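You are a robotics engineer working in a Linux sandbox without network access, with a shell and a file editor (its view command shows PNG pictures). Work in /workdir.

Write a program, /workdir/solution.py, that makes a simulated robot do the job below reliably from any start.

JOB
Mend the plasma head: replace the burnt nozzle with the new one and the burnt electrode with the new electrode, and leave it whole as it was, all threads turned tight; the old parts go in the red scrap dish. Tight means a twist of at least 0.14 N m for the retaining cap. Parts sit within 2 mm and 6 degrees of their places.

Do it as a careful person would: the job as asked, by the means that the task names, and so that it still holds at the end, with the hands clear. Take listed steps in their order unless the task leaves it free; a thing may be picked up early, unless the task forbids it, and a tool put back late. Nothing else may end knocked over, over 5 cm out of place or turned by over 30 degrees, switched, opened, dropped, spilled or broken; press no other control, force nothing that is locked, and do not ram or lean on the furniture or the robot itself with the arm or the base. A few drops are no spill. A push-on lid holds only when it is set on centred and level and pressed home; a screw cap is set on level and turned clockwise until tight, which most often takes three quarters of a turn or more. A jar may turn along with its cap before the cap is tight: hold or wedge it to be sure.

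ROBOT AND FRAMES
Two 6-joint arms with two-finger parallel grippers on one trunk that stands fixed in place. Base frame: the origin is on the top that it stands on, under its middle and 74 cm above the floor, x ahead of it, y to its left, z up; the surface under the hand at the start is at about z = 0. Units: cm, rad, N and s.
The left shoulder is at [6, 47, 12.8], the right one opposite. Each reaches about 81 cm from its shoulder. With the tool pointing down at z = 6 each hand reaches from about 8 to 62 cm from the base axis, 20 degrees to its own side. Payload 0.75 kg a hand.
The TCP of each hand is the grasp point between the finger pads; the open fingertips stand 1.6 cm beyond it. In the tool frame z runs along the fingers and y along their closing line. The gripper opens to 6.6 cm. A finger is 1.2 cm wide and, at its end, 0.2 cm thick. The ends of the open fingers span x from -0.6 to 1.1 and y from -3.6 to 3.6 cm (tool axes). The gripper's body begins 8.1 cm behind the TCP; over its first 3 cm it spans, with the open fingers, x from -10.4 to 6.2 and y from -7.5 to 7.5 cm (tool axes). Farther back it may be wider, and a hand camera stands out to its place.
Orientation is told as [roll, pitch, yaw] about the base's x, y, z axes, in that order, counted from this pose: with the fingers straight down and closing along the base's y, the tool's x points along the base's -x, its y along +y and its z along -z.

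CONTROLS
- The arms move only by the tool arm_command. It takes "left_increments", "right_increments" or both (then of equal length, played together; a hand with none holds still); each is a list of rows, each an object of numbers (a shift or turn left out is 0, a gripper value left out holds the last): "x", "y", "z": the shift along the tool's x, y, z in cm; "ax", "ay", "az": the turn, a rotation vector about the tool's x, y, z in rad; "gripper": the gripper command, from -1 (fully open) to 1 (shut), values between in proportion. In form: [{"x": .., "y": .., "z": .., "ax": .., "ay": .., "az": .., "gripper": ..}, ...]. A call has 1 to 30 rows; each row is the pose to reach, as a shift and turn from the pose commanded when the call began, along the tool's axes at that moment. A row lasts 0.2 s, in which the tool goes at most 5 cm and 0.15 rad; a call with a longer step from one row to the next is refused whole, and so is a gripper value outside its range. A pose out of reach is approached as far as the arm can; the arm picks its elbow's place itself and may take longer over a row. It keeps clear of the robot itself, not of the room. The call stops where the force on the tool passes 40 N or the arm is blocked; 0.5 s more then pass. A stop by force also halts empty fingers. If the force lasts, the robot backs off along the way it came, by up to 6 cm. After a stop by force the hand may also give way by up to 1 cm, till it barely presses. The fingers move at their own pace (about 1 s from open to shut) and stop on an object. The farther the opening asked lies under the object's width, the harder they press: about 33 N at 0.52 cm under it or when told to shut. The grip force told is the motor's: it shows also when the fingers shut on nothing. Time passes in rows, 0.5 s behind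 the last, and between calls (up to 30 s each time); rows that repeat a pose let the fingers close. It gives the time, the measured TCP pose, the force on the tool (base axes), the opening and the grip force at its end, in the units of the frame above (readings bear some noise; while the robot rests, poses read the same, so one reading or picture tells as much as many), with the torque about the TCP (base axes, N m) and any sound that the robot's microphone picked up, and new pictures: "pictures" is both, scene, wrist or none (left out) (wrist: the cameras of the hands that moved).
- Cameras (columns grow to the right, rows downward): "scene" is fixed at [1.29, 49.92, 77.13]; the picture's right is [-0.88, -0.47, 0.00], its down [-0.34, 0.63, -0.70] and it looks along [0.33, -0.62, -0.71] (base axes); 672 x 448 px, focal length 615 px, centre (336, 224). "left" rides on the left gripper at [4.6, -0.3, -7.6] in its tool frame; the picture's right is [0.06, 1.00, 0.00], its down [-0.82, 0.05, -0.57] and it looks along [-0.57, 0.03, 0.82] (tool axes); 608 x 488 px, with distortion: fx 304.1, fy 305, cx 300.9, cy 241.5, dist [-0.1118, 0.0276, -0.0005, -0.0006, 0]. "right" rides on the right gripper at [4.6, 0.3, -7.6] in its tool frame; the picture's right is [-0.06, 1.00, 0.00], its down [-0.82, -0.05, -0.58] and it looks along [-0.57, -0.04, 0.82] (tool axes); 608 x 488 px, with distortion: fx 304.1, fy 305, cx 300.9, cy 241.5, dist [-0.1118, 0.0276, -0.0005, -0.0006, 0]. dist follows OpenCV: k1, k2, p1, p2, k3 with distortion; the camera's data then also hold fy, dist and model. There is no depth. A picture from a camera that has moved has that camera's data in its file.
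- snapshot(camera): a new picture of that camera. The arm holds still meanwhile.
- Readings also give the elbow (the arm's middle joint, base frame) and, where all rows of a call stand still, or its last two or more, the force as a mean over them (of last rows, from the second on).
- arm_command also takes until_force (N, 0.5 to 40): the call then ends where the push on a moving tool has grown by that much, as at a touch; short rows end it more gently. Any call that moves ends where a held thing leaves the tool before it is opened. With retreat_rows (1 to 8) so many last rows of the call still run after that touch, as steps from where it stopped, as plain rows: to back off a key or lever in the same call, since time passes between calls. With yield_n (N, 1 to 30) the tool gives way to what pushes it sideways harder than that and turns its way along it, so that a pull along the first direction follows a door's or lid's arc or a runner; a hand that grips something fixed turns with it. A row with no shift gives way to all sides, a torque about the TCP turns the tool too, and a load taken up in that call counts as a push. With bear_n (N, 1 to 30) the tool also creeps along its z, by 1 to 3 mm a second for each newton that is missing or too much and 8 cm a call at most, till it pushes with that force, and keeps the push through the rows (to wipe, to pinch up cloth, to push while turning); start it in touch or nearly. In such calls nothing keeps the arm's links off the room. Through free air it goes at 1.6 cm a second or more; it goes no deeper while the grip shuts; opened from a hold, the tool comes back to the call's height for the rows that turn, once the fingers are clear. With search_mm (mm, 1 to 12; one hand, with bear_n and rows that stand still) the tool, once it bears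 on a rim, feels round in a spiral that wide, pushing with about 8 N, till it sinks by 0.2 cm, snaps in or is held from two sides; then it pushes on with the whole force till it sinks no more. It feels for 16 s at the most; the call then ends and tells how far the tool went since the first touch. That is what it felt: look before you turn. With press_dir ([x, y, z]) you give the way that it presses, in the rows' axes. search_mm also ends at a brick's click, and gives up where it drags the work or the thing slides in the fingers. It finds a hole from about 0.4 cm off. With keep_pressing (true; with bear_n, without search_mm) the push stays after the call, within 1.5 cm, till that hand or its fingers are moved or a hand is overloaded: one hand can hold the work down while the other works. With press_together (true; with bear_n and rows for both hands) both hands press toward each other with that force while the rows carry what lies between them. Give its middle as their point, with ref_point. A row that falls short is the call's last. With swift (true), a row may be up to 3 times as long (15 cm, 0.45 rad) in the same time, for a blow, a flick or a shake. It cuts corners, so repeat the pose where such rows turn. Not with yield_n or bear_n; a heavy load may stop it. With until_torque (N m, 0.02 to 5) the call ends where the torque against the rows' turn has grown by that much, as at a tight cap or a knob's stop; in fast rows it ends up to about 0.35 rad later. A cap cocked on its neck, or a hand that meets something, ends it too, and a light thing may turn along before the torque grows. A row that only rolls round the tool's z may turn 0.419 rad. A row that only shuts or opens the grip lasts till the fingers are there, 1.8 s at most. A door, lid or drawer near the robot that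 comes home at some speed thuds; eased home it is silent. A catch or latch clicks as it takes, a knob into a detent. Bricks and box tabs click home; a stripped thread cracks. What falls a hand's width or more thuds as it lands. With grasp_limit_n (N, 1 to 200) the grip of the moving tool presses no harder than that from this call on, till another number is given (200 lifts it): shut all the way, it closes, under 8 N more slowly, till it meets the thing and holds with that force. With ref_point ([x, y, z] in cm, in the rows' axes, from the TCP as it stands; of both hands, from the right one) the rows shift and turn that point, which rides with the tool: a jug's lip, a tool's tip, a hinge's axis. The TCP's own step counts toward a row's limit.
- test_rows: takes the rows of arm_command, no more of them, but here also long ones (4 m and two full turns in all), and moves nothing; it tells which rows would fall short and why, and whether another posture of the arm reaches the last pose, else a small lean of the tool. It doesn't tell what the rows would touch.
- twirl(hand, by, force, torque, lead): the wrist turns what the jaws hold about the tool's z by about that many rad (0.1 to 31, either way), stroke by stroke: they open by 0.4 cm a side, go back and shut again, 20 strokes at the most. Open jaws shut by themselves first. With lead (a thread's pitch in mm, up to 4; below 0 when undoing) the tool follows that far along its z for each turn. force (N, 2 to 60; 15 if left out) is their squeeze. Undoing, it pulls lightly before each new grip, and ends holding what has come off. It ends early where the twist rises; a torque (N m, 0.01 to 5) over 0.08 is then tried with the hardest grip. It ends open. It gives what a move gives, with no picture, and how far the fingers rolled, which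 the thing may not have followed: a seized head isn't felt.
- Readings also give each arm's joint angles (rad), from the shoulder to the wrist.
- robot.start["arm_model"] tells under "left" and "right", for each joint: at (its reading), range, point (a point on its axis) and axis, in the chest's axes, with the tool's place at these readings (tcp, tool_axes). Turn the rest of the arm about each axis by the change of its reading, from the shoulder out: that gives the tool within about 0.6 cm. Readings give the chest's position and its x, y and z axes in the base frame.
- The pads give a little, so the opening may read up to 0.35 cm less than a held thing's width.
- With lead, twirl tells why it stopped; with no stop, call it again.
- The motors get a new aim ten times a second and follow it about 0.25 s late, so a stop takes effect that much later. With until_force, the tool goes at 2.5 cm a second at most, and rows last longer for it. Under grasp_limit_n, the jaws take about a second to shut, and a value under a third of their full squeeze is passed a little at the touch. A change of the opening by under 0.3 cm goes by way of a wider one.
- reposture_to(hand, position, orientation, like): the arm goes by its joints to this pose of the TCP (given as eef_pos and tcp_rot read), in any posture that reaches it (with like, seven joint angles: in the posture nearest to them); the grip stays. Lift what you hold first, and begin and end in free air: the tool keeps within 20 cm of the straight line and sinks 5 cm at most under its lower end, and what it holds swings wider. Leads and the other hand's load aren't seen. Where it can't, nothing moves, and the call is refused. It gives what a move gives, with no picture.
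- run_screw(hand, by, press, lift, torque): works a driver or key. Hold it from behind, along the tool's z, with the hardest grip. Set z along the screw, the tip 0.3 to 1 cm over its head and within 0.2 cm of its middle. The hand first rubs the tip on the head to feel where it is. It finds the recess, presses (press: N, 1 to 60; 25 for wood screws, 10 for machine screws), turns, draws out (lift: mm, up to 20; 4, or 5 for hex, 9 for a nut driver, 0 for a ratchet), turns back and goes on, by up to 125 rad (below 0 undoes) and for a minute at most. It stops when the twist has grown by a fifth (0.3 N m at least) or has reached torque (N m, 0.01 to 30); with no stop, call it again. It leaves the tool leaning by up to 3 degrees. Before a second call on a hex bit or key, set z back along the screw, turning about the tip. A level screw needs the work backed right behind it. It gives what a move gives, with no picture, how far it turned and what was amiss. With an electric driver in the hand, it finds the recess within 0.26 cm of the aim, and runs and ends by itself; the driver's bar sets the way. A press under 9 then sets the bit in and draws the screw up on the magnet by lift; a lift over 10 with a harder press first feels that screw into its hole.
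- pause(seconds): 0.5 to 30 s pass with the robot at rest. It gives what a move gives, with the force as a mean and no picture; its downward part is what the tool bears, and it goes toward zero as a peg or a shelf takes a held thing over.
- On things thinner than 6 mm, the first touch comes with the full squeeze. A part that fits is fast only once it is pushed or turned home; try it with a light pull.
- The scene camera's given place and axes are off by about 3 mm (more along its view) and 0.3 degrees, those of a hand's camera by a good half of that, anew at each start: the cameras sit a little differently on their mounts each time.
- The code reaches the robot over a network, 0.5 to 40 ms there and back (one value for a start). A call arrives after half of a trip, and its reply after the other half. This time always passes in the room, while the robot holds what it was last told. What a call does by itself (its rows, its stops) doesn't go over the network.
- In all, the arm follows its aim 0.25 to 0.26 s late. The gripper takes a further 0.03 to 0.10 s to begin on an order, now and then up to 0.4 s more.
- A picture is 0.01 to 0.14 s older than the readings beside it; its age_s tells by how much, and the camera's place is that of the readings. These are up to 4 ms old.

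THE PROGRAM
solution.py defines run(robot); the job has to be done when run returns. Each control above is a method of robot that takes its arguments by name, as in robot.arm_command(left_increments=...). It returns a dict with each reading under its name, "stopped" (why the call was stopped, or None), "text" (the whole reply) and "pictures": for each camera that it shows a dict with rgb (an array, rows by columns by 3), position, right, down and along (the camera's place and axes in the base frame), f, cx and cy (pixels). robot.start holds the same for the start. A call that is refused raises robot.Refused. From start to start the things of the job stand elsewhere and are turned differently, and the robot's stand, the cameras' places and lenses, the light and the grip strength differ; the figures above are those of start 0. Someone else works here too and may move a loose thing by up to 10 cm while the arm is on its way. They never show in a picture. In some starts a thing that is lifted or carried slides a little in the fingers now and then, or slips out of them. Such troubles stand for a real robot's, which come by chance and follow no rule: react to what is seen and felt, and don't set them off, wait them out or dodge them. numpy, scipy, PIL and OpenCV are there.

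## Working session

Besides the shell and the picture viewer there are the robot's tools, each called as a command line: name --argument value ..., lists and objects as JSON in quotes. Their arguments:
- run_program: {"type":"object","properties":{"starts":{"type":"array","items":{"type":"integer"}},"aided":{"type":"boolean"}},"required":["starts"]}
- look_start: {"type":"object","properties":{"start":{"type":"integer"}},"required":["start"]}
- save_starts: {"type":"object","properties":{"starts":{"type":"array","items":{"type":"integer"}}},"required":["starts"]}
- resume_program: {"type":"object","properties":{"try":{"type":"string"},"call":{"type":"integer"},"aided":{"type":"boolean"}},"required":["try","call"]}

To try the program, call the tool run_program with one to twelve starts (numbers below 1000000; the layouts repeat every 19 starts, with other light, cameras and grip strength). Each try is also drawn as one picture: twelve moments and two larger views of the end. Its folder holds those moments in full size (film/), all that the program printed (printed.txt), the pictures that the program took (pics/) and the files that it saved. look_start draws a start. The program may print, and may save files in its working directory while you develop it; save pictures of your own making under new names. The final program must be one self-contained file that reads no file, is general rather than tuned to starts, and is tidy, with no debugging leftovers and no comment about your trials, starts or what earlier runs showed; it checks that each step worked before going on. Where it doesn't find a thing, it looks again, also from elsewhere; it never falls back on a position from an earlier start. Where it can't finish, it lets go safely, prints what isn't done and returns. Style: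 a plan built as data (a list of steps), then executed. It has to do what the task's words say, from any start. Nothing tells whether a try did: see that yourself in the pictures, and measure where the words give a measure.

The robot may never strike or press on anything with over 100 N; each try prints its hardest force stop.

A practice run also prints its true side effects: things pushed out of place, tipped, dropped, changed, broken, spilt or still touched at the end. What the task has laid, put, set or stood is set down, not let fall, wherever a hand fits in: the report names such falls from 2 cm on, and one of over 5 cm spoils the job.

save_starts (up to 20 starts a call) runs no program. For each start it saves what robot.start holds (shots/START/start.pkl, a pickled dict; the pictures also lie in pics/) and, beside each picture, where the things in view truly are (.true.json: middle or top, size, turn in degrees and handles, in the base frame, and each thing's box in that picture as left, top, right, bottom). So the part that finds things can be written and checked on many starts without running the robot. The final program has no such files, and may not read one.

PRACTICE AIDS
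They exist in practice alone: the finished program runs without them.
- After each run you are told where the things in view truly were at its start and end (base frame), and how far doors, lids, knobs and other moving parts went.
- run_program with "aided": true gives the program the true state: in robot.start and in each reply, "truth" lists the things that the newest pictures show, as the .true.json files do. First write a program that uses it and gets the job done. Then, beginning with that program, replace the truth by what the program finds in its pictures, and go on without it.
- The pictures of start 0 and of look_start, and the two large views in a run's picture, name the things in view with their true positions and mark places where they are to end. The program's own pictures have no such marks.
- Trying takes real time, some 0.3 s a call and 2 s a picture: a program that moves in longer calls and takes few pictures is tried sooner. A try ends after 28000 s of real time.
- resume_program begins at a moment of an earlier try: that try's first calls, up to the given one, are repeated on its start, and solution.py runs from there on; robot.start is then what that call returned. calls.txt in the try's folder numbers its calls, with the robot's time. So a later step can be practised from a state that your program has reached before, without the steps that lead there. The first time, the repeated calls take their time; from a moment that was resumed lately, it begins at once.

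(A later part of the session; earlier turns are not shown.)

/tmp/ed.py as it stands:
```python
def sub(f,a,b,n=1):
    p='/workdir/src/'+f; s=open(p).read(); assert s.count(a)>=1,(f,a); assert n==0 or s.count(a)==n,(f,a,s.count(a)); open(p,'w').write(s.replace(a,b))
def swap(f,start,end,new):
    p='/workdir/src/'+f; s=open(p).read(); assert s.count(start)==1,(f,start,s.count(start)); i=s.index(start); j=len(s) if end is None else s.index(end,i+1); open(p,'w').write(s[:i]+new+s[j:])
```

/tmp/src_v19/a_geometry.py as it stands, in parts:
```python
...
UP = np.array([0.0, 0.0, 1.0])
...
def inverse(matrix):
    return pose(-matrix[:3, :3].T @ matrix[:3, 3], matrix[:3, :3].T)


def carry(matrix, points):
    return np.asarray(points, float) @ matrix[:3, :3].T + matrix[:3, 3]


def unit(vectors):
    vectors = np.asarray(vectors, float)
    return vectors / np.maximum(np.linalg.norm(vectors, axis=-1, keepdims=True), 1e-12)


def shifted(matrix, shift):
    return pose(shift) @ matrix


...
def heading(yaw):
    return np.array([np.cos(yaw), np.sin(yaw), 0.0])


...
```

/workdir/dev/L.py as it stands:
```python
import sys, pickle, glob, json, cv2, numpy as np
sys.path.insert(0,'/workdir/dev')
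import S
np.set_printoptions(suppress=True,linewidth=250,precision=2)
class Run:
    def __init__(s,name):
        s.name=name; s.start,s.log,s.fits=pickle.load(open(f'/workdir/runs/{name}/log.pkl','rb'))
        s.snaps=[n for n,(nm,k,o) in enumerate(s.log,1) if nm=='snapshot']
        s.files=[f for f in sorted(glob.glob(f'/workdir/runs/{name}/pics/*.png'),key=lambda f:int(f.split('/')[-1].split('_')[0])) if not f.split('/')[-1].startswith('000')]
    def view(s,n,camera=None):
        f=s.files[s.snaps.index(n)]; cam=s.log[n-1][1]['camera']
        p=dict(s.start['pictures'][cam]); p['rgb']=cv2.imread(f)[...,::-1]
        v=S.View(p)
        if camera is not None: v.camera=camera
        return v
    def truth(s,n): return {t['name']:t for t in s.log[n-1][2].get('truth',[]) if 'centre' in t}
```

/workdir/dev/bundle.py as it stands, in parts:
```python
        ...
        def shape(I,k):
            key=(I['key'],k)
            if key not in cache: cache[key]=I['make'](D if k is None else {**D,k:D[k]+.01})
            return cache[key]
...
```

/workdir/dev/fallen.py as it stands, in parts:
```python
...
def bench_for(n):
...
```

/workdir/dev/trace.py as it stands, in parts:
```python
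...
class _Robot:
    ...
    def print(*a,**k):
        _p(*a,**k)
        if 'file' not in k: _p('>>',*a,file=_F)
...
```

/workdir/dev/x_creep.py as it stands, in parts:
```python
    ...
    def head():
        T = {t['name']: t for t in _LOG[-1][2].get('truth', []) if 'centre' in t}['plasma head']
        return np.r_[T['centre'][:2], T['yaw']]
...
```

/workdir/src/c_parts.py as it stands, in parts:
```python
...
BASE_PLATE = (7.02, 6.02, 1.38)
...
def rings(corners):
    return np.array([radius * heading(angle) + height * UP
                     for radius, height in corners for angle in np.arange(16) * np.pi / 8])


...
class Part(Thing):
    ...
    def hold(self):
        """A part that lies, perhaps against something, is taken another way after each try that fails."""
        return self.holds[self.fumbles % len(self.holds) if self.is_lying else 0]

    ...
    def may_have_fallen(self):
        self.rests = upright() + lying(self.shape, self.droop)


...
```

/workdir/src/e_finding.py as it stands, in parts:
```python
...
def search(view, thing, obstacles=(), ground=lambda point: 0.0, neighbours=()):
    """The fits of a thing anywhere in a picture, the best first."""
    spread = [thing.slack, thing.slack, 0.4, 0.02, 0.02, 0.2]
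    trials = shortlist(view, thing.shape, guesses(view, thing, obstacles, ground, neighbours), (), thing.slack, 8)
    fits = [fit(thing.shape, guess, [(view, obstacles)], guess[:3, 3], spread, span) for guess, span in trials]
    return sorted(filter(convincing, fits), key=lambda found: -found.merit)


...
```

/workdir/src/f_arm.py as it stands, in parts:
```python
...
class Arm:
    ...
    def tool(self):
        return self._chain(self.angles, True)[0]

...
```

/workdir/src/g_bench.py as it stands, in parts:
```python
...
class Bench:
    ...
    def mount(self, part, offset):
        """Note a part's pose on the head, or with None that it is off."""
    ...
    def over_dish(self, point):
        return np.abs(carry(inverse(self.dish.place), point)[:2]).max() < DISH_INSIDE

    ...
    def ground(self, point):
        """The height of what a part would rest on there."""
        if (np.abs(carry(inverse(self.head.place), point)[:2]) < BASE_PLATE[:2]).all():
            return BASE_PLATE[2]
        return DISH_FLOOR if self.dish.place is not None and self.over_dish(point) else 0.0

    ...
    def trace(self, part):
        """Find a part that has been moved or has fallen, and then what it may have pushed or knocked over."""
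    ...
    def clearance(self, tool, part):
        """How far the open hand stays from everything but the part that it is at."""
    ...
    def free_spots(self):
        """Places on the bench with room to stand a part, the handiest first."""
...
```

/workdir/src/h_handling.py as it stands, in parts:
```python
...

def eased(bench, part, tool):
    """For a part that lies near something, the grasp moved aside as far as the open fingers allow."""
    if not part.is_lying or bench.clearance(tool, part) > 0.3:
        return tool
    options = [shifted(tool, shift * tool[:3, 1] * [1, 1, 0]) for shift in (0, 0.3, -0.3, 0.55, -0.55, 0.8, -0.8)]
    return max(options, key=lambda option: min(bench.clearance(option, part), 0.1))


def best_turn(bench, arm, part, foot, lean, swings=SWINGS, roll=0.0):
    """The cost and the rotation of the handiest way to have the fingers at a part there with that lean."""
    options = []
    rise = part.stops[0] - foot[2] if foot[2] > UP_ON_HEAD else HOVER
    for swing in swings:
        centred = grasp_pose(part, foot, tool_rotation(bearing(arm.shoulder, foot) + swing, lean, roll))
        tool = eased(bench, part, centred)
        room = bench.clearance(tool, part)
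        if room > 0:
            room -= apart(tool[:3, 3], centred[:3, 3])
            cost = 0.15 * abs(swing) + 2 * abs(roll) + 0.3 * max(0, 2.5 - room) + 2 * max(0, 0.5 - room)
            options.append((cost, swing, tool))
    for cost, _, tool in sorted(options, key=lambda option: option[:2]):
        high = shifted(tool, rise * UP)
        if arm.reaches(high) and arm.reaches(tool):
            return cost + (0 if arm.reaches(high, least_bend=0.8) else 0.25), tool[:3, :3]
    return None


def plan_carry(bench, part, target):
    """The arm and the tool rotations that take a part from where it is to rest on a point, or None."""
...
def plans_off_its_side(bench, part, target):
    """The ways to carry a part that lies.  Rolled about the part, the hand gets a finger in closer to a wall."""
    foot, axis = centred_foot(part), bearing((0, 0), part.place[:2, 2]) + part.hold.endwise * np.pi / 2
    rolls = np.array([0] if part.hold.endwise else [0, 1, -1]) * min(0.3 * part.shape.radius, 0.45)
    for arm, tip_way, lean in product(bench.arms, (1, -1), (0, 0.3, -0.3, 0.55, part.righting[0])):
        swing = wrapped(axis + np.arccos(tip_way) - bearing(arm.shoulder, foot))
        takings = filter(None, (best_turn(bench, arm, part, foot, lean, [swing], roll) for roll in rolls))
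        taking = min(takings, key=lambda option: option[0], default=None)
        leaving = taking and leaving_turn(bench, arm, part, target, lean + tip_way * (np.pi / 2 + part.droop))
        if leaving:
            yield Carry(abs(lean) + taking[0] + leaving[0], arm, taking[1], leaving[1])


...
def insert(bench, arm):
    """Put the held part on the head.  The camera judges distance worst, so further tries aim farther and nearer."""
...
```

```bash
cd /workdir && NS=$(ls runs | grep '^01[2-4]_' | sed 's/.*start//' | sort -n | uniq | awk '!s[$1%19]++' | tr '\n' ' '); echo $NS; echo $NS > /tmp/NS; time (python3 dev/indish.py e 0 $NS > /tmp/o1 2>&1 & python3 dev/indish.py n 1 $NS > /tmp/o2 2>&1; wait); cat /tmp/o1; echo; cat /tmp/o2
```

```text
1 2 3 4 5 6 7 8 9 10 11 13 14 15 16 17 18 19
('corner', False) 9
('corner', True) 9
('holds', (0, 0, 0)) 33
('holds', (0, 0, 1)) 30
('holds', (0, 1, 0)) 15
('holds', (0, 1, 1)) 6
('holds', (1, 0, 0)) 11
('holds', (1, 0, 1)) 6
('holds', (1, 1, 0)) 4
('holds', (1, 1, 1)) 3
('neighbour', False) 2
('neighbour', True) 16
('parallel', False) 14
('parallel', True) 22
('slant', False) 8
('slant', True) 28

('corner', False) 4
('corner', True) 14
('holds', (0, 0)) 4
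('holds', (0, 1)) 1
('holds', (1, 0)) 22
('holds', (1, 1)) 63
('parallel', True) 36
('slant', True) 36
real	0m54.247s
user	1m25.537s
sys	0m0.287s
```

```bash
cd /workdir && python3 - <<'E'
import sys; sys.path.insert(0,'/tmp')
from ed import *
swap('h_handling.py','def eased(','def best_turn','''def eased(bench, part, tool):
    """For a part that lies near something, the grasp moved aside as far as the open fingers allow."""
    if not part.is_lying or bench.clearance(tool, part) > 0.3:
        return tool
    across = unit(np.cross(part.place[:3, 2], UP))
    shifts = (0, 0.2, -0.2, 0.35, -0.35) if part.hold.endwise else (0, 0.3, -0.3, 0.55, -0.55, 0.8, -0.8)
    options = [shifted(tool, shift * across) for shift in shifts]
    return max(options, key=lambda option: min(bench.clearance(option, part), 0.1))


''')
sub('h_handling.py','(0, 0.3, -0.3, 0.55, part.righting[0])','(0, 0.15, -0.15, 0.3, -0.3, 0.55, part.righting[0])')
E
time (python3 dev/indish.py e 0 $(cat /tmp/NS) > /tmp/o1 2>&1 & python3 dev/indish.py e 1 $(cat /tmp/NS) > /tmp/o2 2>&1; wait); paste /tmp/o1 /tmp/o2
```

```text
('corner', False) 8	('corner', False) 4
('corner', True) 10	('corner', True) 14
('holds', (0, 0, 0)) 41	('holds', (0, 0, 0)) 25
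('holds', (0, 0, 1)) 20	('holds', (0, 0, 1)) 30
('holds', (0, 1, 0)) 15	('holds', (0, 1, 0)) 21
('holds', (0, 1, 1)) 6	('holds', (0, 1, 1)) 6
('holds', (1, 0, 0)) 10	('holds', (1, 0, 0)) 10
('holds', (1, 0, 1)) 6	('holds', (1, 0, 1)) 8
('holds', (1, 1, 0)) 8	('holds', (1, 1, 0)) 7
('holds', (1, 1, 1)) 2	('holds', (1, 1, 1)) 1
('neighbour', False) 1	('neighbour', False) 3
('neighbour', True) 17	('neighbour', True) 15
('parallel', False) 23	('parallel', False) 12
('parallel', True) 13	('parallel', True) 24
('slant', False) 9	('slant', False) 6
('slant', True) 27	('slant', True) 30
real	1m24.286s
user	2m43.669s
sys	0m0.395s
```

```bash
cd /workdir && sed 's/^        tally\[kind,any(ok)\].*/        if kind=="parallel" and not any(ok):\n            part.fumbles=2; foot=S.centred_foot(part); arm=b.arms[0]; axis=S.bearing((0,0),part.place[:2,2])+np.pi\/2; print(n,"mid",part.middle,"dish",S.carry(S.inverse(b.dish.place),part.middle))\n            for tw in (1,-1):\n                sw=S.wrapped(axis+np.arccos(tw)-S.bearing(arm.shoulder,foot)); row=[]\n                for lean in (-.6,-.3,-.15,0,.15,.3,.55):\n                    t=S.eased(b,part,S.grasp_pose(part,foot,S.tool_rotation(S.bearing(arm.shoulder,foot)+sw,lean))); row.append("%.2f%s"%(b.clearance(t,part),"R" if arm.reaches(t) and arm.reaches(S.shifted(t,6.5*S.UP)) else "-"))\n                print("   swing %.1f"%sw,*row, S.leaving_turn(b,arm,part,S.dish_spot(b,part,-1.5),1) is not None)/' dev/indish.py > dev/t5.py && python3 dev/t5.py e 0 1 2 3 4 5 6 7 8; sed -n '/^def tool_rotation/,/^$/p' src/a_geometry.py
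```

```text
1 mid [25.08 22.54  1.03] dish [ 3.05 -5.39  1.03]
   swing 1.4 0.00R 0.00R 0.00R 0.00R 0.00R 0.00R 0.00R True
   swing -1.7 0.00R 0.00R 0.00R 0.00R 0.00R 0.00R 0.00R True
1 mid [22.85 27.08  1.03] dish [-2.01 -5.32  1.03]
   swing 1.4 0.00R 0.00R 0.00R 0.00R 0.00R 0.00R 0.00R True
   swing -1.8 0.00R 0.00R 0.00R 0.00R 0.00R 0.00R 0.00R True
2 mid [19.68 31.92  1.03] dish [-3.51 -5.39  1.03]
   swing -2.1 0.00- 0.00- 0.00R 0.00R 0.00R 0.00R 0.00R True
   swing 1.0 0.00R 0.00R 0.00R 0.00R 0.00R 0.00- 0.00- True
3 mid [41.67 33.45  1.03] dish [-2.78  5.38  1.03]
   swing 0.5 -5.28R -1.17R 0.00R 0.00R 0.00R -0.09R -0.58- True
   swing -2.7 -0.63- -0.43R -0.03R 0.00R -0.18R -1.34R -3.53- True
4 mid [29.11 33.36  1.03] dish [-5.4  -3.37  1.03]
   swing 2.0 0.00R 0.00R 0.00R 0.00R 0.00R 0.00R 0.00R True
   swing -1.2 0.00R 0.00R 0.00R 0.00R 0.00R 0.00R 0.00R True
5 mid [23.31 13.47  1.03] dish [ 5.37 -2.77  1.03]
   swing -0.3 0.00R 0.00R 0.00R 0.00R 0.00R -0.03R -0.35- True
   swing 2.8 -0.51- -0.31R -0.03R 0.00R 0.00- 0.00- 0.00- True
6 mid [26.98 18.62  1.03] dish [2.31 5.4  1.03]
   swing 2.4 0.00R 0.00R 0.00R 0.00R 0.00R 0.00R 0.00R True
   swing -0.7 0.00R 0.00R 0.00R 0.00R 0.00R 0.00R 0.00R True
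6 mid [22.37 18.88  1.03] dish [-2.31  5.33  1.03]
   swing 2.5 0.00R 0.00R 0.00R 0.00R 0.00R 0.00R 0.00R True
   swing -0.6 0.00R 0.00R 0.00R 0.00R 0.00R 0.00R 0.00R True
8 mid [33.42 17.05  1.03] dish [3.36 5.32 1.03]
   swing -2.4 0.00R 0.00R 0.00R 0.00R 0.00R 0.00R -1.74R True
   swing 0.7 -5.28R -1.17R 0.00R 0.00R 0.00R 0.00R 0.00R True
def tool_rotation(yaw, lean, roll=0.0):
    """Fingers down, then leaning so that their tips point towards the heading yaw, then rolled about that heading."""
    return turn(yaw * UP) @ turn([roll, 0, 0]) @ turn([0, -lean, 0]) @ TOOL_DOWN
```

```bash
cd /workdir && python3 - <<'E'
import sys; sys.path.insert(0,'/tmp')
from ed import *
swap('h_handling.py','def eased(','def best_turn','''def eased(bench, part, tool):
    """For a part that lies near something, the grasp moved aside as far as the open fingers allow."""
    if not part.is_lying or bench.clearance(tool, part) > 0.3:
        return tool
    shifts = product((0, 0.3, -0.3) if part.hold.endwise else (0,), (0, 0.3, -0.3, 0.55, -0.55))
    options = [shifted(tool, tool[:3, :2] @ shift * [1, 1, 0]) for shift in shifts]
    return max(options, key=lambda option: min(bench.clearance(option, part), 0.1))


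''')
sub('h_handling.py','(0, 0.15, -0.15, 0.3, -0.3, 0.55, part.righting[0])','(0, 0.3, -0.3, 0.55, part.righting[0])')
E
(python3 dev/indish.py e 0 $(cat /tmp/NS) > /tmp/o1 2>&1 & python3 dev/indish.py n 1 $(cat /tmp/NS) > /tmp/o2 2>&1; wait); paste /tmp/o1 /tmp/o2
python3 - <<'E'
import glob,re
for f in sorted(glob.glob('/workdir/runs/0*/trace.txt')):
    t=open(f).read()
    if 'DROPPED' in t or 'slipped' not in t: continue
    L=t.split('\n')
    for i,l in enumerate(L):
        m=re.search(r'>>.*the (\w+ \w+) has slipped',l)
        if m:
            prev=[x for x in L[:i] if re.match(r' *\d+ t\d',x)][-1]; mm=re.search(r'\w n\d+ (\S+) (\[.*?\])',prev)
            nxt=[x for x in L[i:i+40] if 'TRUE (' in x or 'seated' in x and 'True' in x][:1]
            print(f[14:-10],m[1],mm[1][5:25],mm[2],'->',re.sub(r'.*TRUE ','',nxt[0])[:30] if nxt else None,'OK' if 'is mended' in t else 'FAIL')
E
```

```text
('corner', False) 12	('corner', False) 7
('corner', True) 6	('corner', True) 11
('holds', (0, 0, 0)) 39	('holds', (0, 0)) 12
('holds', (0, 0, 1)) 34	('holds', (0, 1)) 38
('holds', (0, 1, 0)) 11	('holds', (1, 0)) 16
('holds', (0, 1, 1)) 7	('holds', (1, 1)) 24
('holds', (1, 0, 0)) 8	('parallel', False) 4
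('holds', (1, 0, 1)) 6	('parallel', True) 32
('holds', (1, 1, 0)) 3	('slant', False) 1
('neighbour', False) 1	('slant', True) 35
('neighbour', True) 17	
('parallel', False) 18	
('parallel', True) 18	
('slant', False) 8	
('slant', True) 28	
014_start10 burnt electrode lift<pick_up<scrap [32.11  0.1  16.12] ->    seated burnt electrode True FAIL
014_start10 retaining cap travel<bring<fit_par [18.02 -6.72 21.24] -> None FAIL
014_start13 burnt electrode lift<pick_up<scrap [39.05  7.78 18.38] ->    seated burnt electrode True FAIL
014_start15 burnt electrode set_down<scrap<carry [28.43 19.08  5.05] -> None FAIL
014_start26 burnt nozzle travel<bring<scrap [31.46 16.95 22.01] -> None FAIL
014_start28 burnt electrode set_down<scrap<carry [32.67 21.35  5.36] -> None OK
014_start4 burnt electrode lift<pick_up<scrap [33.65 10.58 16.31] ->    seated burnt electrode True OK
016_start21 burnt nozzle travel<bring<scrap [26.92 19.03 22.23] ->    seated burnt nozzle True [  OK
016_start26 new nozzle travel<bring<fit_par [25.8  -4.1  21.31] -> ([24.6, -4.4, 2.0], 0, -129.0) OK
017_start24 new electrode travel<bring<fit_par [ 20.36 -10.79  21.25] -> ([17.1, -9.4, 0.7], 90, -101.0 OK
017_start26 retaining cap lift<pick_up<set_asi [35.78  7.62 17.27] ->    seated retaining cap True [ OK
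017_start36 new nozzle lift<pick_up<fetch [ 27.94 -26.28   6.81] -> ([28.2, -27.3, 2.5], 0, -127.0 OK
017_start36 retaining cap travel<bring<fit_par [24.2  -8.68 20.96] -> ([26.5, -12.8, 2.5], 90, 56.0) OK
020_start26 burnt nozzle lift<pick_up<fetch [35.9   7.42 18.48] ->    seated burnt nozzle True [- OK
020_start26 burnt electrode lift<pick_up<fetch [35.98  7.36 17.19] ->    seated burnt electrode True OK
020_start38 burnt electrode lift<pick_up<fetch [29.9  -3.49 18.86] ->    seated burnt electrode True OK
020_start38 new nozzle travel<bring<fit_par [ 20.32 -19.57  22.25] -> ([32.8, -30.8, 1.8], 97, -70.0 OK
020_start39 burnt electrode lift<pick_up<fetch [36.78  7.07 18.83] ->    seated burnt electrode True OK
023_start49 new electrode travel<bring<fit_par [ 39.28 -29.46  21.74] -> ([37.0, -27.4, 1.2], 90, 47.0) OK
028_start61 burnt nozzle travel<bring<scrap [33.97 26.09 19.47] -> ([28.9, 31.9, 1.7], 97, 72.0)  FAIL
028_start65 burnt electrode lift<pick_up<fetch [37.67 -2.38 18.66] ->    seated burnt electrode True OK
032_start38 burnt nozzle lift<pick_up<fetch [30.   -3.69 18.68] ->    seated burnt nozzle True [- OK
032_start65 burnt electrode travel<bring<scrap [28.55 19.76 22.09] -> ([30.2, 26.0, 1.1], 90, -117.0 OK
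032_start75 new nozzle travel<bring<fit_par [ 27.52 -28.01  21.32] -> ([24.2, -47.3, 1.3], 97, 25.0) OK
032_start76 burnt electrode lift<pick_up<fetch [29.96 -3.69 17.03] ->    seated burnt electrode True OK
```

```bash
cd /workdir && python3 - <<'E'
import sys; sys.path.insert(0,'/tmp')
from ed import *
sub('h_handling.py','(0, 0.3, -0.3, 0.55, -0.55))','(0, 0.3, -0.3, 0.55, -0.55, 0.8, -0.8))')
E
(python3 dev/indish.py e 0 $(cat /tmp/NS) > /tmp/o1 2>&1 & python3 dev/indish.py n 1 $(cat /tmp/NS) > /tmp/o2 2>&1; wait); paste /tmp/o1 /tmp/o2; cat dev/x_drop.py
```

```text
('corner', False) 9	('corner', False) 4
('corner', True) 9	('corner', True) 14
('holds', (0, 0, 0)) 28	('holds', (0, 0)) 4
('holds', (0, 0, 1)) 35	('holds', (0, 1)) 1
('holds', (0, 1, 0)) 14	('holds', (1, 0)) 17
('holds', (0, 1, 1)) 7	('holds', (1, 1)) 68
('holds', (1, 0, 0)) 9	('parallel', True) 36
('holds', (1, 0, 1)) 8	('slant', True) 36
('holds', (1, 1, 0)) 4	
('holds', (1, 1, 1)) 3	
('neighbour', False) 1	
('neighbour', True) 17	
('parallel', False) 12	
('parallel', True) 24	
('slant', False) 6	
('slant', True) 30	

# ---- experiment: drop the new parts and recover them
def _drop(bench, part, state):
    rng=np.random.default_rng(int(abs(bench.head.position[0])*1000)+len(part.name)+state['k'])
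    if not state.get('done'):
        spots=bench.free_spots(); spots=[s for s in spots[:40] if plan_carry(bench,part,s)]; spot=spots[rng.integers(len(spots))]
        plan=fetch(bench,part,lambda:spot); arm=plan.arm
        bring(arm,plan.leaving,spot+5*UP)
        for _ in range(30):
            R=turn(0.7*heading(rng.uniform(0,6.28)))@plan.leaving; g=resting_on(arm,R,spot+5*UP)
            if arm.reaches(g) and bench.clearance(g,part)>1: break
        arm.move(g); part.place=arm.tool@arm.grip; arm.release(opening_for(part)); state['done']=1
        raise Missing(part,'DROPPED')
    plan=fetch(bench,part,lambda:bench.head.position+part.seat*UP)
    _w('   FETCHED',part.name); set_aside(bench,part)
def _plan(bench):
    return [Step('survey',survey)]+[Step('drop '+p.name,_drop,(p,{'k':k})) for k in range(2) for p in (bench.new_electrode,bench.new_nozzle)]+[Step('clear',clear_hands)]
```

```bash
cd /workdir && cat > dev/nearhead.py <<'E'
import sys; sys.path.insert(0,'/workdir/dev')
from fallen import *
rng=np.random.default_rng(int(sys.argv[1])); tally=collections.Counter()
for n in map(int,sys.argv[2:]):
    b=bench_for(n); spots=b.free_spots()
    for p in (b.cap,b.burnt_nozzle,b.burnt_electrode): b.mount(p,None); p.place=None
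    for k in range(12):
        part=[b.new_electrode,b.new_nozzle,b.cap][k%3]; keep=part.place; part.may_have_fallen()
        while True:
            r=rng.uniform(5,13); p=b.head.position+S.heading(rng.uniform(0,6.28))*r
            pl=S.shifted(part.rests[rng.integers(1,25)],p); pl=S.shifted(pl,(p-S.carry(pl,part.shape.height/2*S.UP))*[1,1,0])
            pts=S.carry(S.inverse(b.head.place)@pl,S.rings(part.shape.corners))
            if (np.abs(pts[:,:2]).max(axis=1)>3.5).all() and not any(b.over_dish(q) for q in S.carry(pl,S.rings(part.shape.corners))): 
                g=b.ground(p)
                if g>0 or not ((np.abs(pts[:,:2])<S.BASE_PLATE[:2]).all(axis=1)).any(): break
        part.place=S.shifted(pl,g*S.UP); ok=False
        for f in range(len(part.holds)):
            part.fumbles=f
            if any(S.plan_carry(b,part,s) for s in spots[:6]): ok=True; break
        tally[part.name,'plate' if g else 'near' if r<10 else 'far',ok]+=1
        part.fumbles=0; part.place=keep
for k in sorted(tally,key=str): print(k,tally[k])
E
time (python3 dev/nearhead.py 0 $(cut -d' ' -f1-9 /tmp/NS) > /tmp/o1 2>&1 & python3 dev/nearhead.py 1 $(cut -d' ' -f10- /tmp/NS) > /tmp/o2 2>&1; wait); paste /tmp/o1 /tmp/o2
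```

```text
('new electrode', 'far', True) 22	('new electrode', 'far', False) 1
('new electrode', 'near', True) 3	('new electrode', 'far', True) 23
('new electrode', 'plate', True) 11	('new electrode', 'near', True) 5
('new nozzle', 'far', True) 24	('new electrode', 'plate', False) 1
('new nozzle', 'near', True) 8	('new electrode', 'plate', True) 6
('new nozzle', 'plate', True) 4	('new nozzle', 'far', False) 1
('retaining cap', 'far', False) 2	('new nozzle', 'far', True) 20
('retaining cap', 'far', True) 23	('new nozzle', 'near', True) 7
('retaining cap', 'near', True) 4	('new nozzle', 'plate', True) 8
('retaining cap', 'plate', True) 7	('retaining cap', 'far', False) 1
	('retaining cap', 'far', True) 25
	('retaining cap', 'near', True) 2
	('retaining cap', 'plate', True) 8
real	0m42.473s
user	1m19.931s
sys	0m0.388s
```

```bash
cd /workdir && dev/build.sh final && awk 'length>120{print FILENAME": "FNR}' solution.py; python3 -m pyflakes solution.py 2>&1 | head; python3 - <<'E'
import re,ast
s=open('/workdir/solution.py').read(); t=ast.parse(s)
names=set()
for n in ast.walk(t):
    if isinstance(n,(ast.FunctionDef,ast.ClassDef)): names.add(n.name)
    if isinstance(n,ast.Name) and isinstance(n.ctx,ast.Store): names.add(n.id)
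    if isinstance(n,ast.Attribute) and isinstance(n.ctx,ast.Store): names.add(n.attr)
print([n for n in names if len(re.findall(r'\b%s\b'%n,s))<2])
E
cat src/a_geometry.py src/b_shapes.py
```

```text
1861 solution.py
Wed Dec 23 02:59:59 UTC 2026
python3.13: No module named pyflakes
['run']
"""Mend the plasma head: new electrode and nozzle in, burnt ones in the scrap dish, cap tight.

Units are cm, rad and N.  Poses are 4 x 4 matrices in the base frame.  The arms' readings are only
roughly true, so every fine move is worked out from a model of the part fitted to a fresh picture.
"""
from collections import namedtuple
from contextlib import suppress
from itertools import islice, product

import cv2
import numpy as np
from scipy.spatial.transform import Rotation

UP = np.array([0.0, 0.0, 1.0])
TOOL_DOWN = np.diag([-1.0, 1.0, -1.0])


# ------------------------------------------------------------------------------------------ geometry

def pose(position=(0, 0, 0), rotation=None):
    matrix = np.eye(4)
    matrix[:3, 3] = position
    if rotation is not None:
        matrix[:3, :3] = rotation
    return matrix


def turn(vector):
    return cv2.Rodrigues(np.array(vector, float))[0]


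def turn_of(rotation):
    return Rotation.from_matrix(rotation).as_rotvec()


def squared(axes):
    """The nearest true rotation to axes that were given in rounded numbers."""
    return Rotation.from_matrix(axes).as_matrix()


def inverse(matrix):
    return pose(-matrix[:3, :3].T @ matrix[:3, 3], matrix[:3, :3].T)


def carry(matrix, points):
    return np.asarray(points, float) @ matrix[:3, :3].T + matrix[:3, 3]


def unit(vectors):
    vectors = np.asarray(vectors, float)
    return vectors / np.maximum(np.linalg.norm(vectors, axis=-1, keepdims=True), 1e-12)


def shifted(matrix, shift):
    return pose(shift) @ matrix


def raised(matrix, least_height):
    return shifted(matrix, max(0.0, least_height - matrix[2, 3]) * UP)


def turned_about(matrix, vector, pivot):
    rotation = turn(vector)
    return pose(pivot - rotation @ pivot, rotation) @ matrix


def angle_between(start, end):
    return float(np.linalg.norm(turn_of(end[:3, :3] @ start[:3, :3].T)))


def between(start, end, share):
    """The pose that share of the way along the straight move from start to end."""
    rotation = turn(share * turn_of(end[:3, :3] @ start[:3, :3].T)) @ start[:3, :3]
    return pose(start[:3, 3] + share * (end[:3, 3] - start[:3, 3]), rotation)


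def stepped(start, end, longest, widest):
    """The straight move from start to end in equal steps of no more than that length and angle."""
    steps = max(np.linalg.norm(end[:3, 3] - start[:3, 3]) / longest, angle_between(start, end) / widest)
    return [between(start, end, share) for share in shares(steps, 1)]


def shares(length, step):
    """How much of a length is done after each of the equal steps that make it up."""
    count = int(np.ceil(abs(length) / step)) or 1
    return np.arange(1, count + 1) / count


def turn_onto(source, target):
    """The smallest rotation vector that takes one direction to another."""
    axis = np.cross(source, target)
    return unit(axis) * np.arctan2(np.linalg.norm(axis), np.dot(source, target))


def heading(yaw):
    return np.array([np.cos(yaw), np.sin(yaw), 0.0])


def bearing(start, end):
    return float(np.arctan2(end[1] - start[1], end[0] - start[0]))


def wrapped(angle):
    return (angle + np.pi) % (2 * np.pi) - np.pi


def tool_rotation(yaw, lean, roll=0.0):
    """Fingers down, then leaning so that their tips point towards the heading yaw, then rolled about that heading."""
    return turn(yaw * UP) @ turn([roll, 0, 0]) @ turn([0, -lean, 0]) @ TOOL_DOWN


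def tilt_of(matrix):
    return float(np.arccos(np.clip(matrix[2, 2], -1, 1)))


def apart(a, b):
    return float(np.hypot(a[0] - b[0], a[1] - b[1]))


# -------------------------------------------------------------------------------------------- shapes

# Each finish is the mix of red, green, blue, orange and glow in which it stands out from what lies around it.
# Orange is the lesser of two mixes, of which one fades towards yellow and the other towards red.
# Glow is brightness plus strong redness, which sets soot apart even from the shadows in the dish.
PLAIN = np.zeros(5)
WHITE = np.array([1.0, 1.0, 1.0, 0.0, 0.0]) / 3
DARK = -WHITE
BRASS = np.array([0.0, 1.0, -1.0, 0.0, 0.0])
RED = np.array([1.0, -1.0, 0.0, 0.0, 0.0])
SLATE = np.array([-1.3, -0.9, 1.7, 0.0, 0.0])
COPPER = np.array([0.0, 0.0, 0.0, 1.0, 0.0])
SOOT = np.array([0.0, 0.0, 0.0, 0.0, -0.8])
ORANGE_MIXES = np.array([[1.4, -1.4, 0.0], [0.2, 2.1, -2.3]])
NARROWEST_BAND = 0.008

Edges = namedtuple("Edges", "points along inward finish")


def joined(parts):
    return Edges(*(np.concatenate(field) for field in zip(*parts)))


class Lathe:
    """A turned part. The profile lists (radius, height, finish of the face that follows), going up
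    the outside and down the bore."""

    def __init__(self, *profile, spacing=0.14):
        self.corners = np.array([corner[:2] for corner in profile], float)
        self.finishes = [corner[2] for corner in profile]
        self.spacing = spacing
        self.height = self.corners[:, 1].max()
        self.radius = self.corners[:, 0].max()
        self.section = np.zeros((int(self.height * 50) + 3, int(self.radius * 50) + 3), np.uint8)
        mirrored = np.round(self.corners * 50).astype(np.int32)
        cv2.fillPoly(self.section, [mirrored], 1)
        self.section = cv2.erode(self.section, np.ones((5, 5), np.uint8))

    def holds(self, points):
        rows = np.clip(np.round(points[..., 2] * 50), -1, len(self.section) - 1).astype(int)
        columns = np.minimum(np.hypot(points[..., 0], points[..., 1]) * 50 + 0.5, self.section.shape[1] - 1)
        return self.section[rows, columns.astype(int)] > 0

    def edges(self, eye):
        faces = unit(np.roll(self.corners, -1, axis=0) - self.corners)
        found = []
        for index in range(len(self.corners)):
            found += [self._rim(index, faces, eye), self._flanks(index, faces, eye)]
        edges = joined(part for part in found if part)
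        return self._outline(edges, eye) if len(np.unique(self.finishes, axis=0)) == 1 else edges

    def _outline(self, edges, eye):
        """The edges that do not have more of the part behind them: no others show on a part of one finish."""
        sight = unit(eye - edges.points)
        across = unit(np.cross(edges.along, sight))
        beside = edges.points - 0.12 * across * np.sign(np.sum(across * edges.inward, axis=1))[:, None]
        behind = self.holds(beside[:, None] - sight[:, None] * np.arange(0.1, 5, 0.2)[:, None]).any(axis=1)
        return Edges(*(field[~behind] for field in edges))

    def _rim(self, index, faces, eye):
        radius, height = self.corners[index]
        before, after = self.finishes[index - 1], self.finishes[index]
        if radius < 0.05 or not (before.any() or after.any()):
            return None
        angles = np.linspace(0, 2 * np.pi, max(12, int(2 * np.pi * radius / self.spacing)), endpoint=False)
        outward = np.stack([np.cos(angles), np.sin(angles), 0 * angles], axis=1)
        points = radius * outward + height * UP
        sight = unit(eye - points)
        (ar, az), (br, bz) = faces[index - 1], faces[index]
        sees_before = np.sum((az * outward - ar * UP) * sight, axis=1) > 0
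        sees_after = np.sum((bz * outward - br * UP) * sight, axis=1) > 0
        both = sees_before & sees_after
        finish = np.where(both[:, None], after - before, np.where(sees_after[:, None], after, before))
        inward = np.where(sees_after[:, None], br * outward + bz * UP, -ar * outward - az * UP)
        convex = ar * bz - az * br > 0
        keep = (both | (convex & (sees_before | sees_after))) & finish.any(axis=1)
        along = np.cross(UP, outward)
        across = unit(np.cross(along, sight)) / np.linalg.norm(eye - points, axis=1)[:, None]
        for face in filter(self._is_band, (index - 1, index)):
            dr, dz = self.corners[face + 1] - self.corners[face]
            keep &= np.abs(np.sum((dr * outward + dz * UP) * across, axis=1)) > NARROWEST_BAND
        return Edges(points[keep], along[keep], inward[keep], finish[keep])

    def _is_band(self, face):
        finishes = self.finishes[face - 1:face + 2]
        return len(finishes) == 3 and (finishes[0] == finishes[2]).all() and (finishes[0] != finishes[1]).any()

    def _flanks(self, index, faces, eye):
        (radius, height), (dr, dz) = self.corners[index], faces[index]
        length = np.linalg.norm(self.corners[(index + 1) % len(self.corners)] - self.corners[index])
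        if dz < 0.2 or length < 0.3 or not self.finishes[index].any():
            return None
        cosine = (radius + dr / dz * (eye[2] - height)) / max(np.hypot(eye[0], eye[1]), 1e-6)
        if abs(cosine) > 0.97:
            return None
        steps = np.arange(0.1, length - 0.05, self.spacing)[:, None]
        ones = np.ones_like(steps)
        sides = []
        for sign in (-1, 1):
            outward = heading(np.arctan2(eye[1], eye[0]) + sign * np.arccos(cosine))
            along = dr * outward + dz * UP
            sides.append(Edges(radius * outward + height * UP + steps * along, ones * along,
                               ones * (dr * UP - dz * outward), ones * self.finishes[index]))
        return joined(sides)


class Prism:
    """A convex solid between two polygons, of which only the outline is looked for."""

    def __init__(self, bottom, top, finish=PLAIN, spacing=0.35):
        bottom, top = np.array(bottom, float), np.array(top, float)
        count = len(bottom)
        self.middle = (bottom.mean(axis=0) + top.mean(axis=0)) / 2
        following = np.roll(np.arange(count), -1)
        normals = np.vstack([np.cross(bottom[following] - bottom, top - bottom),
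                             np.cross(bottom[1] - bottom[0], bottom[2] - bottom[0]),
                             np.cross(top[1] - top[0], top[2] - top[0])])
        anchors = np.vstack([bottom, bottom[:1], top[:1]])
        self.normals = unit(normals) * np.sign(np.sum(normals * (anchors - self.middle), axis=1))[:, None]
        self.offsets = np.sum(self.normals * anchors, axis=1)
        self.seams = []
        for i, j in enumerate(following):
            self.seams += [(bottom[i], bottom[j], i, count), (top[i], top[j], i, count + 1),
                           (bottom[j], top[j], i, j)]
        self.finish, self.spacing = finish, spacing

    def holds(self, points):
        return (points @ self.normals.T < self.offsets - 0.04).all(axis=-1)

    def edges(self, eye):
        facing = self.normals @ eye > self.offsets
        return joined(segment(a, b, self.middle, self.finish, self.spacing)
                      for a, b, one, other in self.seams if facing[one] != facing[other])


class Decal:
    """A flat patch of another finish."""

    def __init__(self, corners, finish, spacing=0.25):
        corners = np.array(corners, float)
        self.outline = joined(segment(a, b, corners.mean(axis=0), finish, spacing)
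                              for a, b in zip(corners, np.roll(corners, -1, axis=0)))

    def holds(self, points):
        return np.zeros(points.shape[:-1], bool)

    def edges(self, eye):
        return self.outline


class Group:
    def __init__(self, *members):
        self.members = [member if isinstance(member, tuple) else (member, np.eye(4)) for member in members]

    def holds(self, points):
        return np.any([shape.holds(carry(inverse(place), points)) for shape, place in self.members], axis=0)

    def edges(self, eye):
        return joined(placed(shape.edges(carry(inverse(place), eye)), place) for shape, place in self.members)


def placed(edges, place):
    rotation = place[:3, :3].T
    return Edges(carry(place, edges.points), edges.along @ rotation, edges.inward @ rotation, edges.finish)


def segment(start, end, inside, finish, spacing):
    count = max(1, int(np.linalg.norm(end - start) / spacing)) if finish.any() else 0
    points = start + (end - start) * ((np.arange(count) + 1) / (count + 1))[:, None]
    ones = np.ones((count, 1))
    return Edges(points, ones * unit(end - start), unit(inside - points), ones * finish)


def rectangle(x0, x1, y0, y1, z):
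    return [(x0, y0, z), (x1, y0, z), (x1, y1, z), (x0, y1, z)]


def box(half_x, half_y, z0, z1, finish=PLAIN):
    return Prism(rectangle(-half_x, half_x, -half_y, half_y, z0),
                 rectangle(-half_x, half_x, -half_y, half_y, z1), finish)
```

```bash
cd /workdir && cp solution.py /tmp/final_v20.py && rm -rf /tmp/src_v20 && cp -r src /tmp/src_v20
```

```text
(no output)
```

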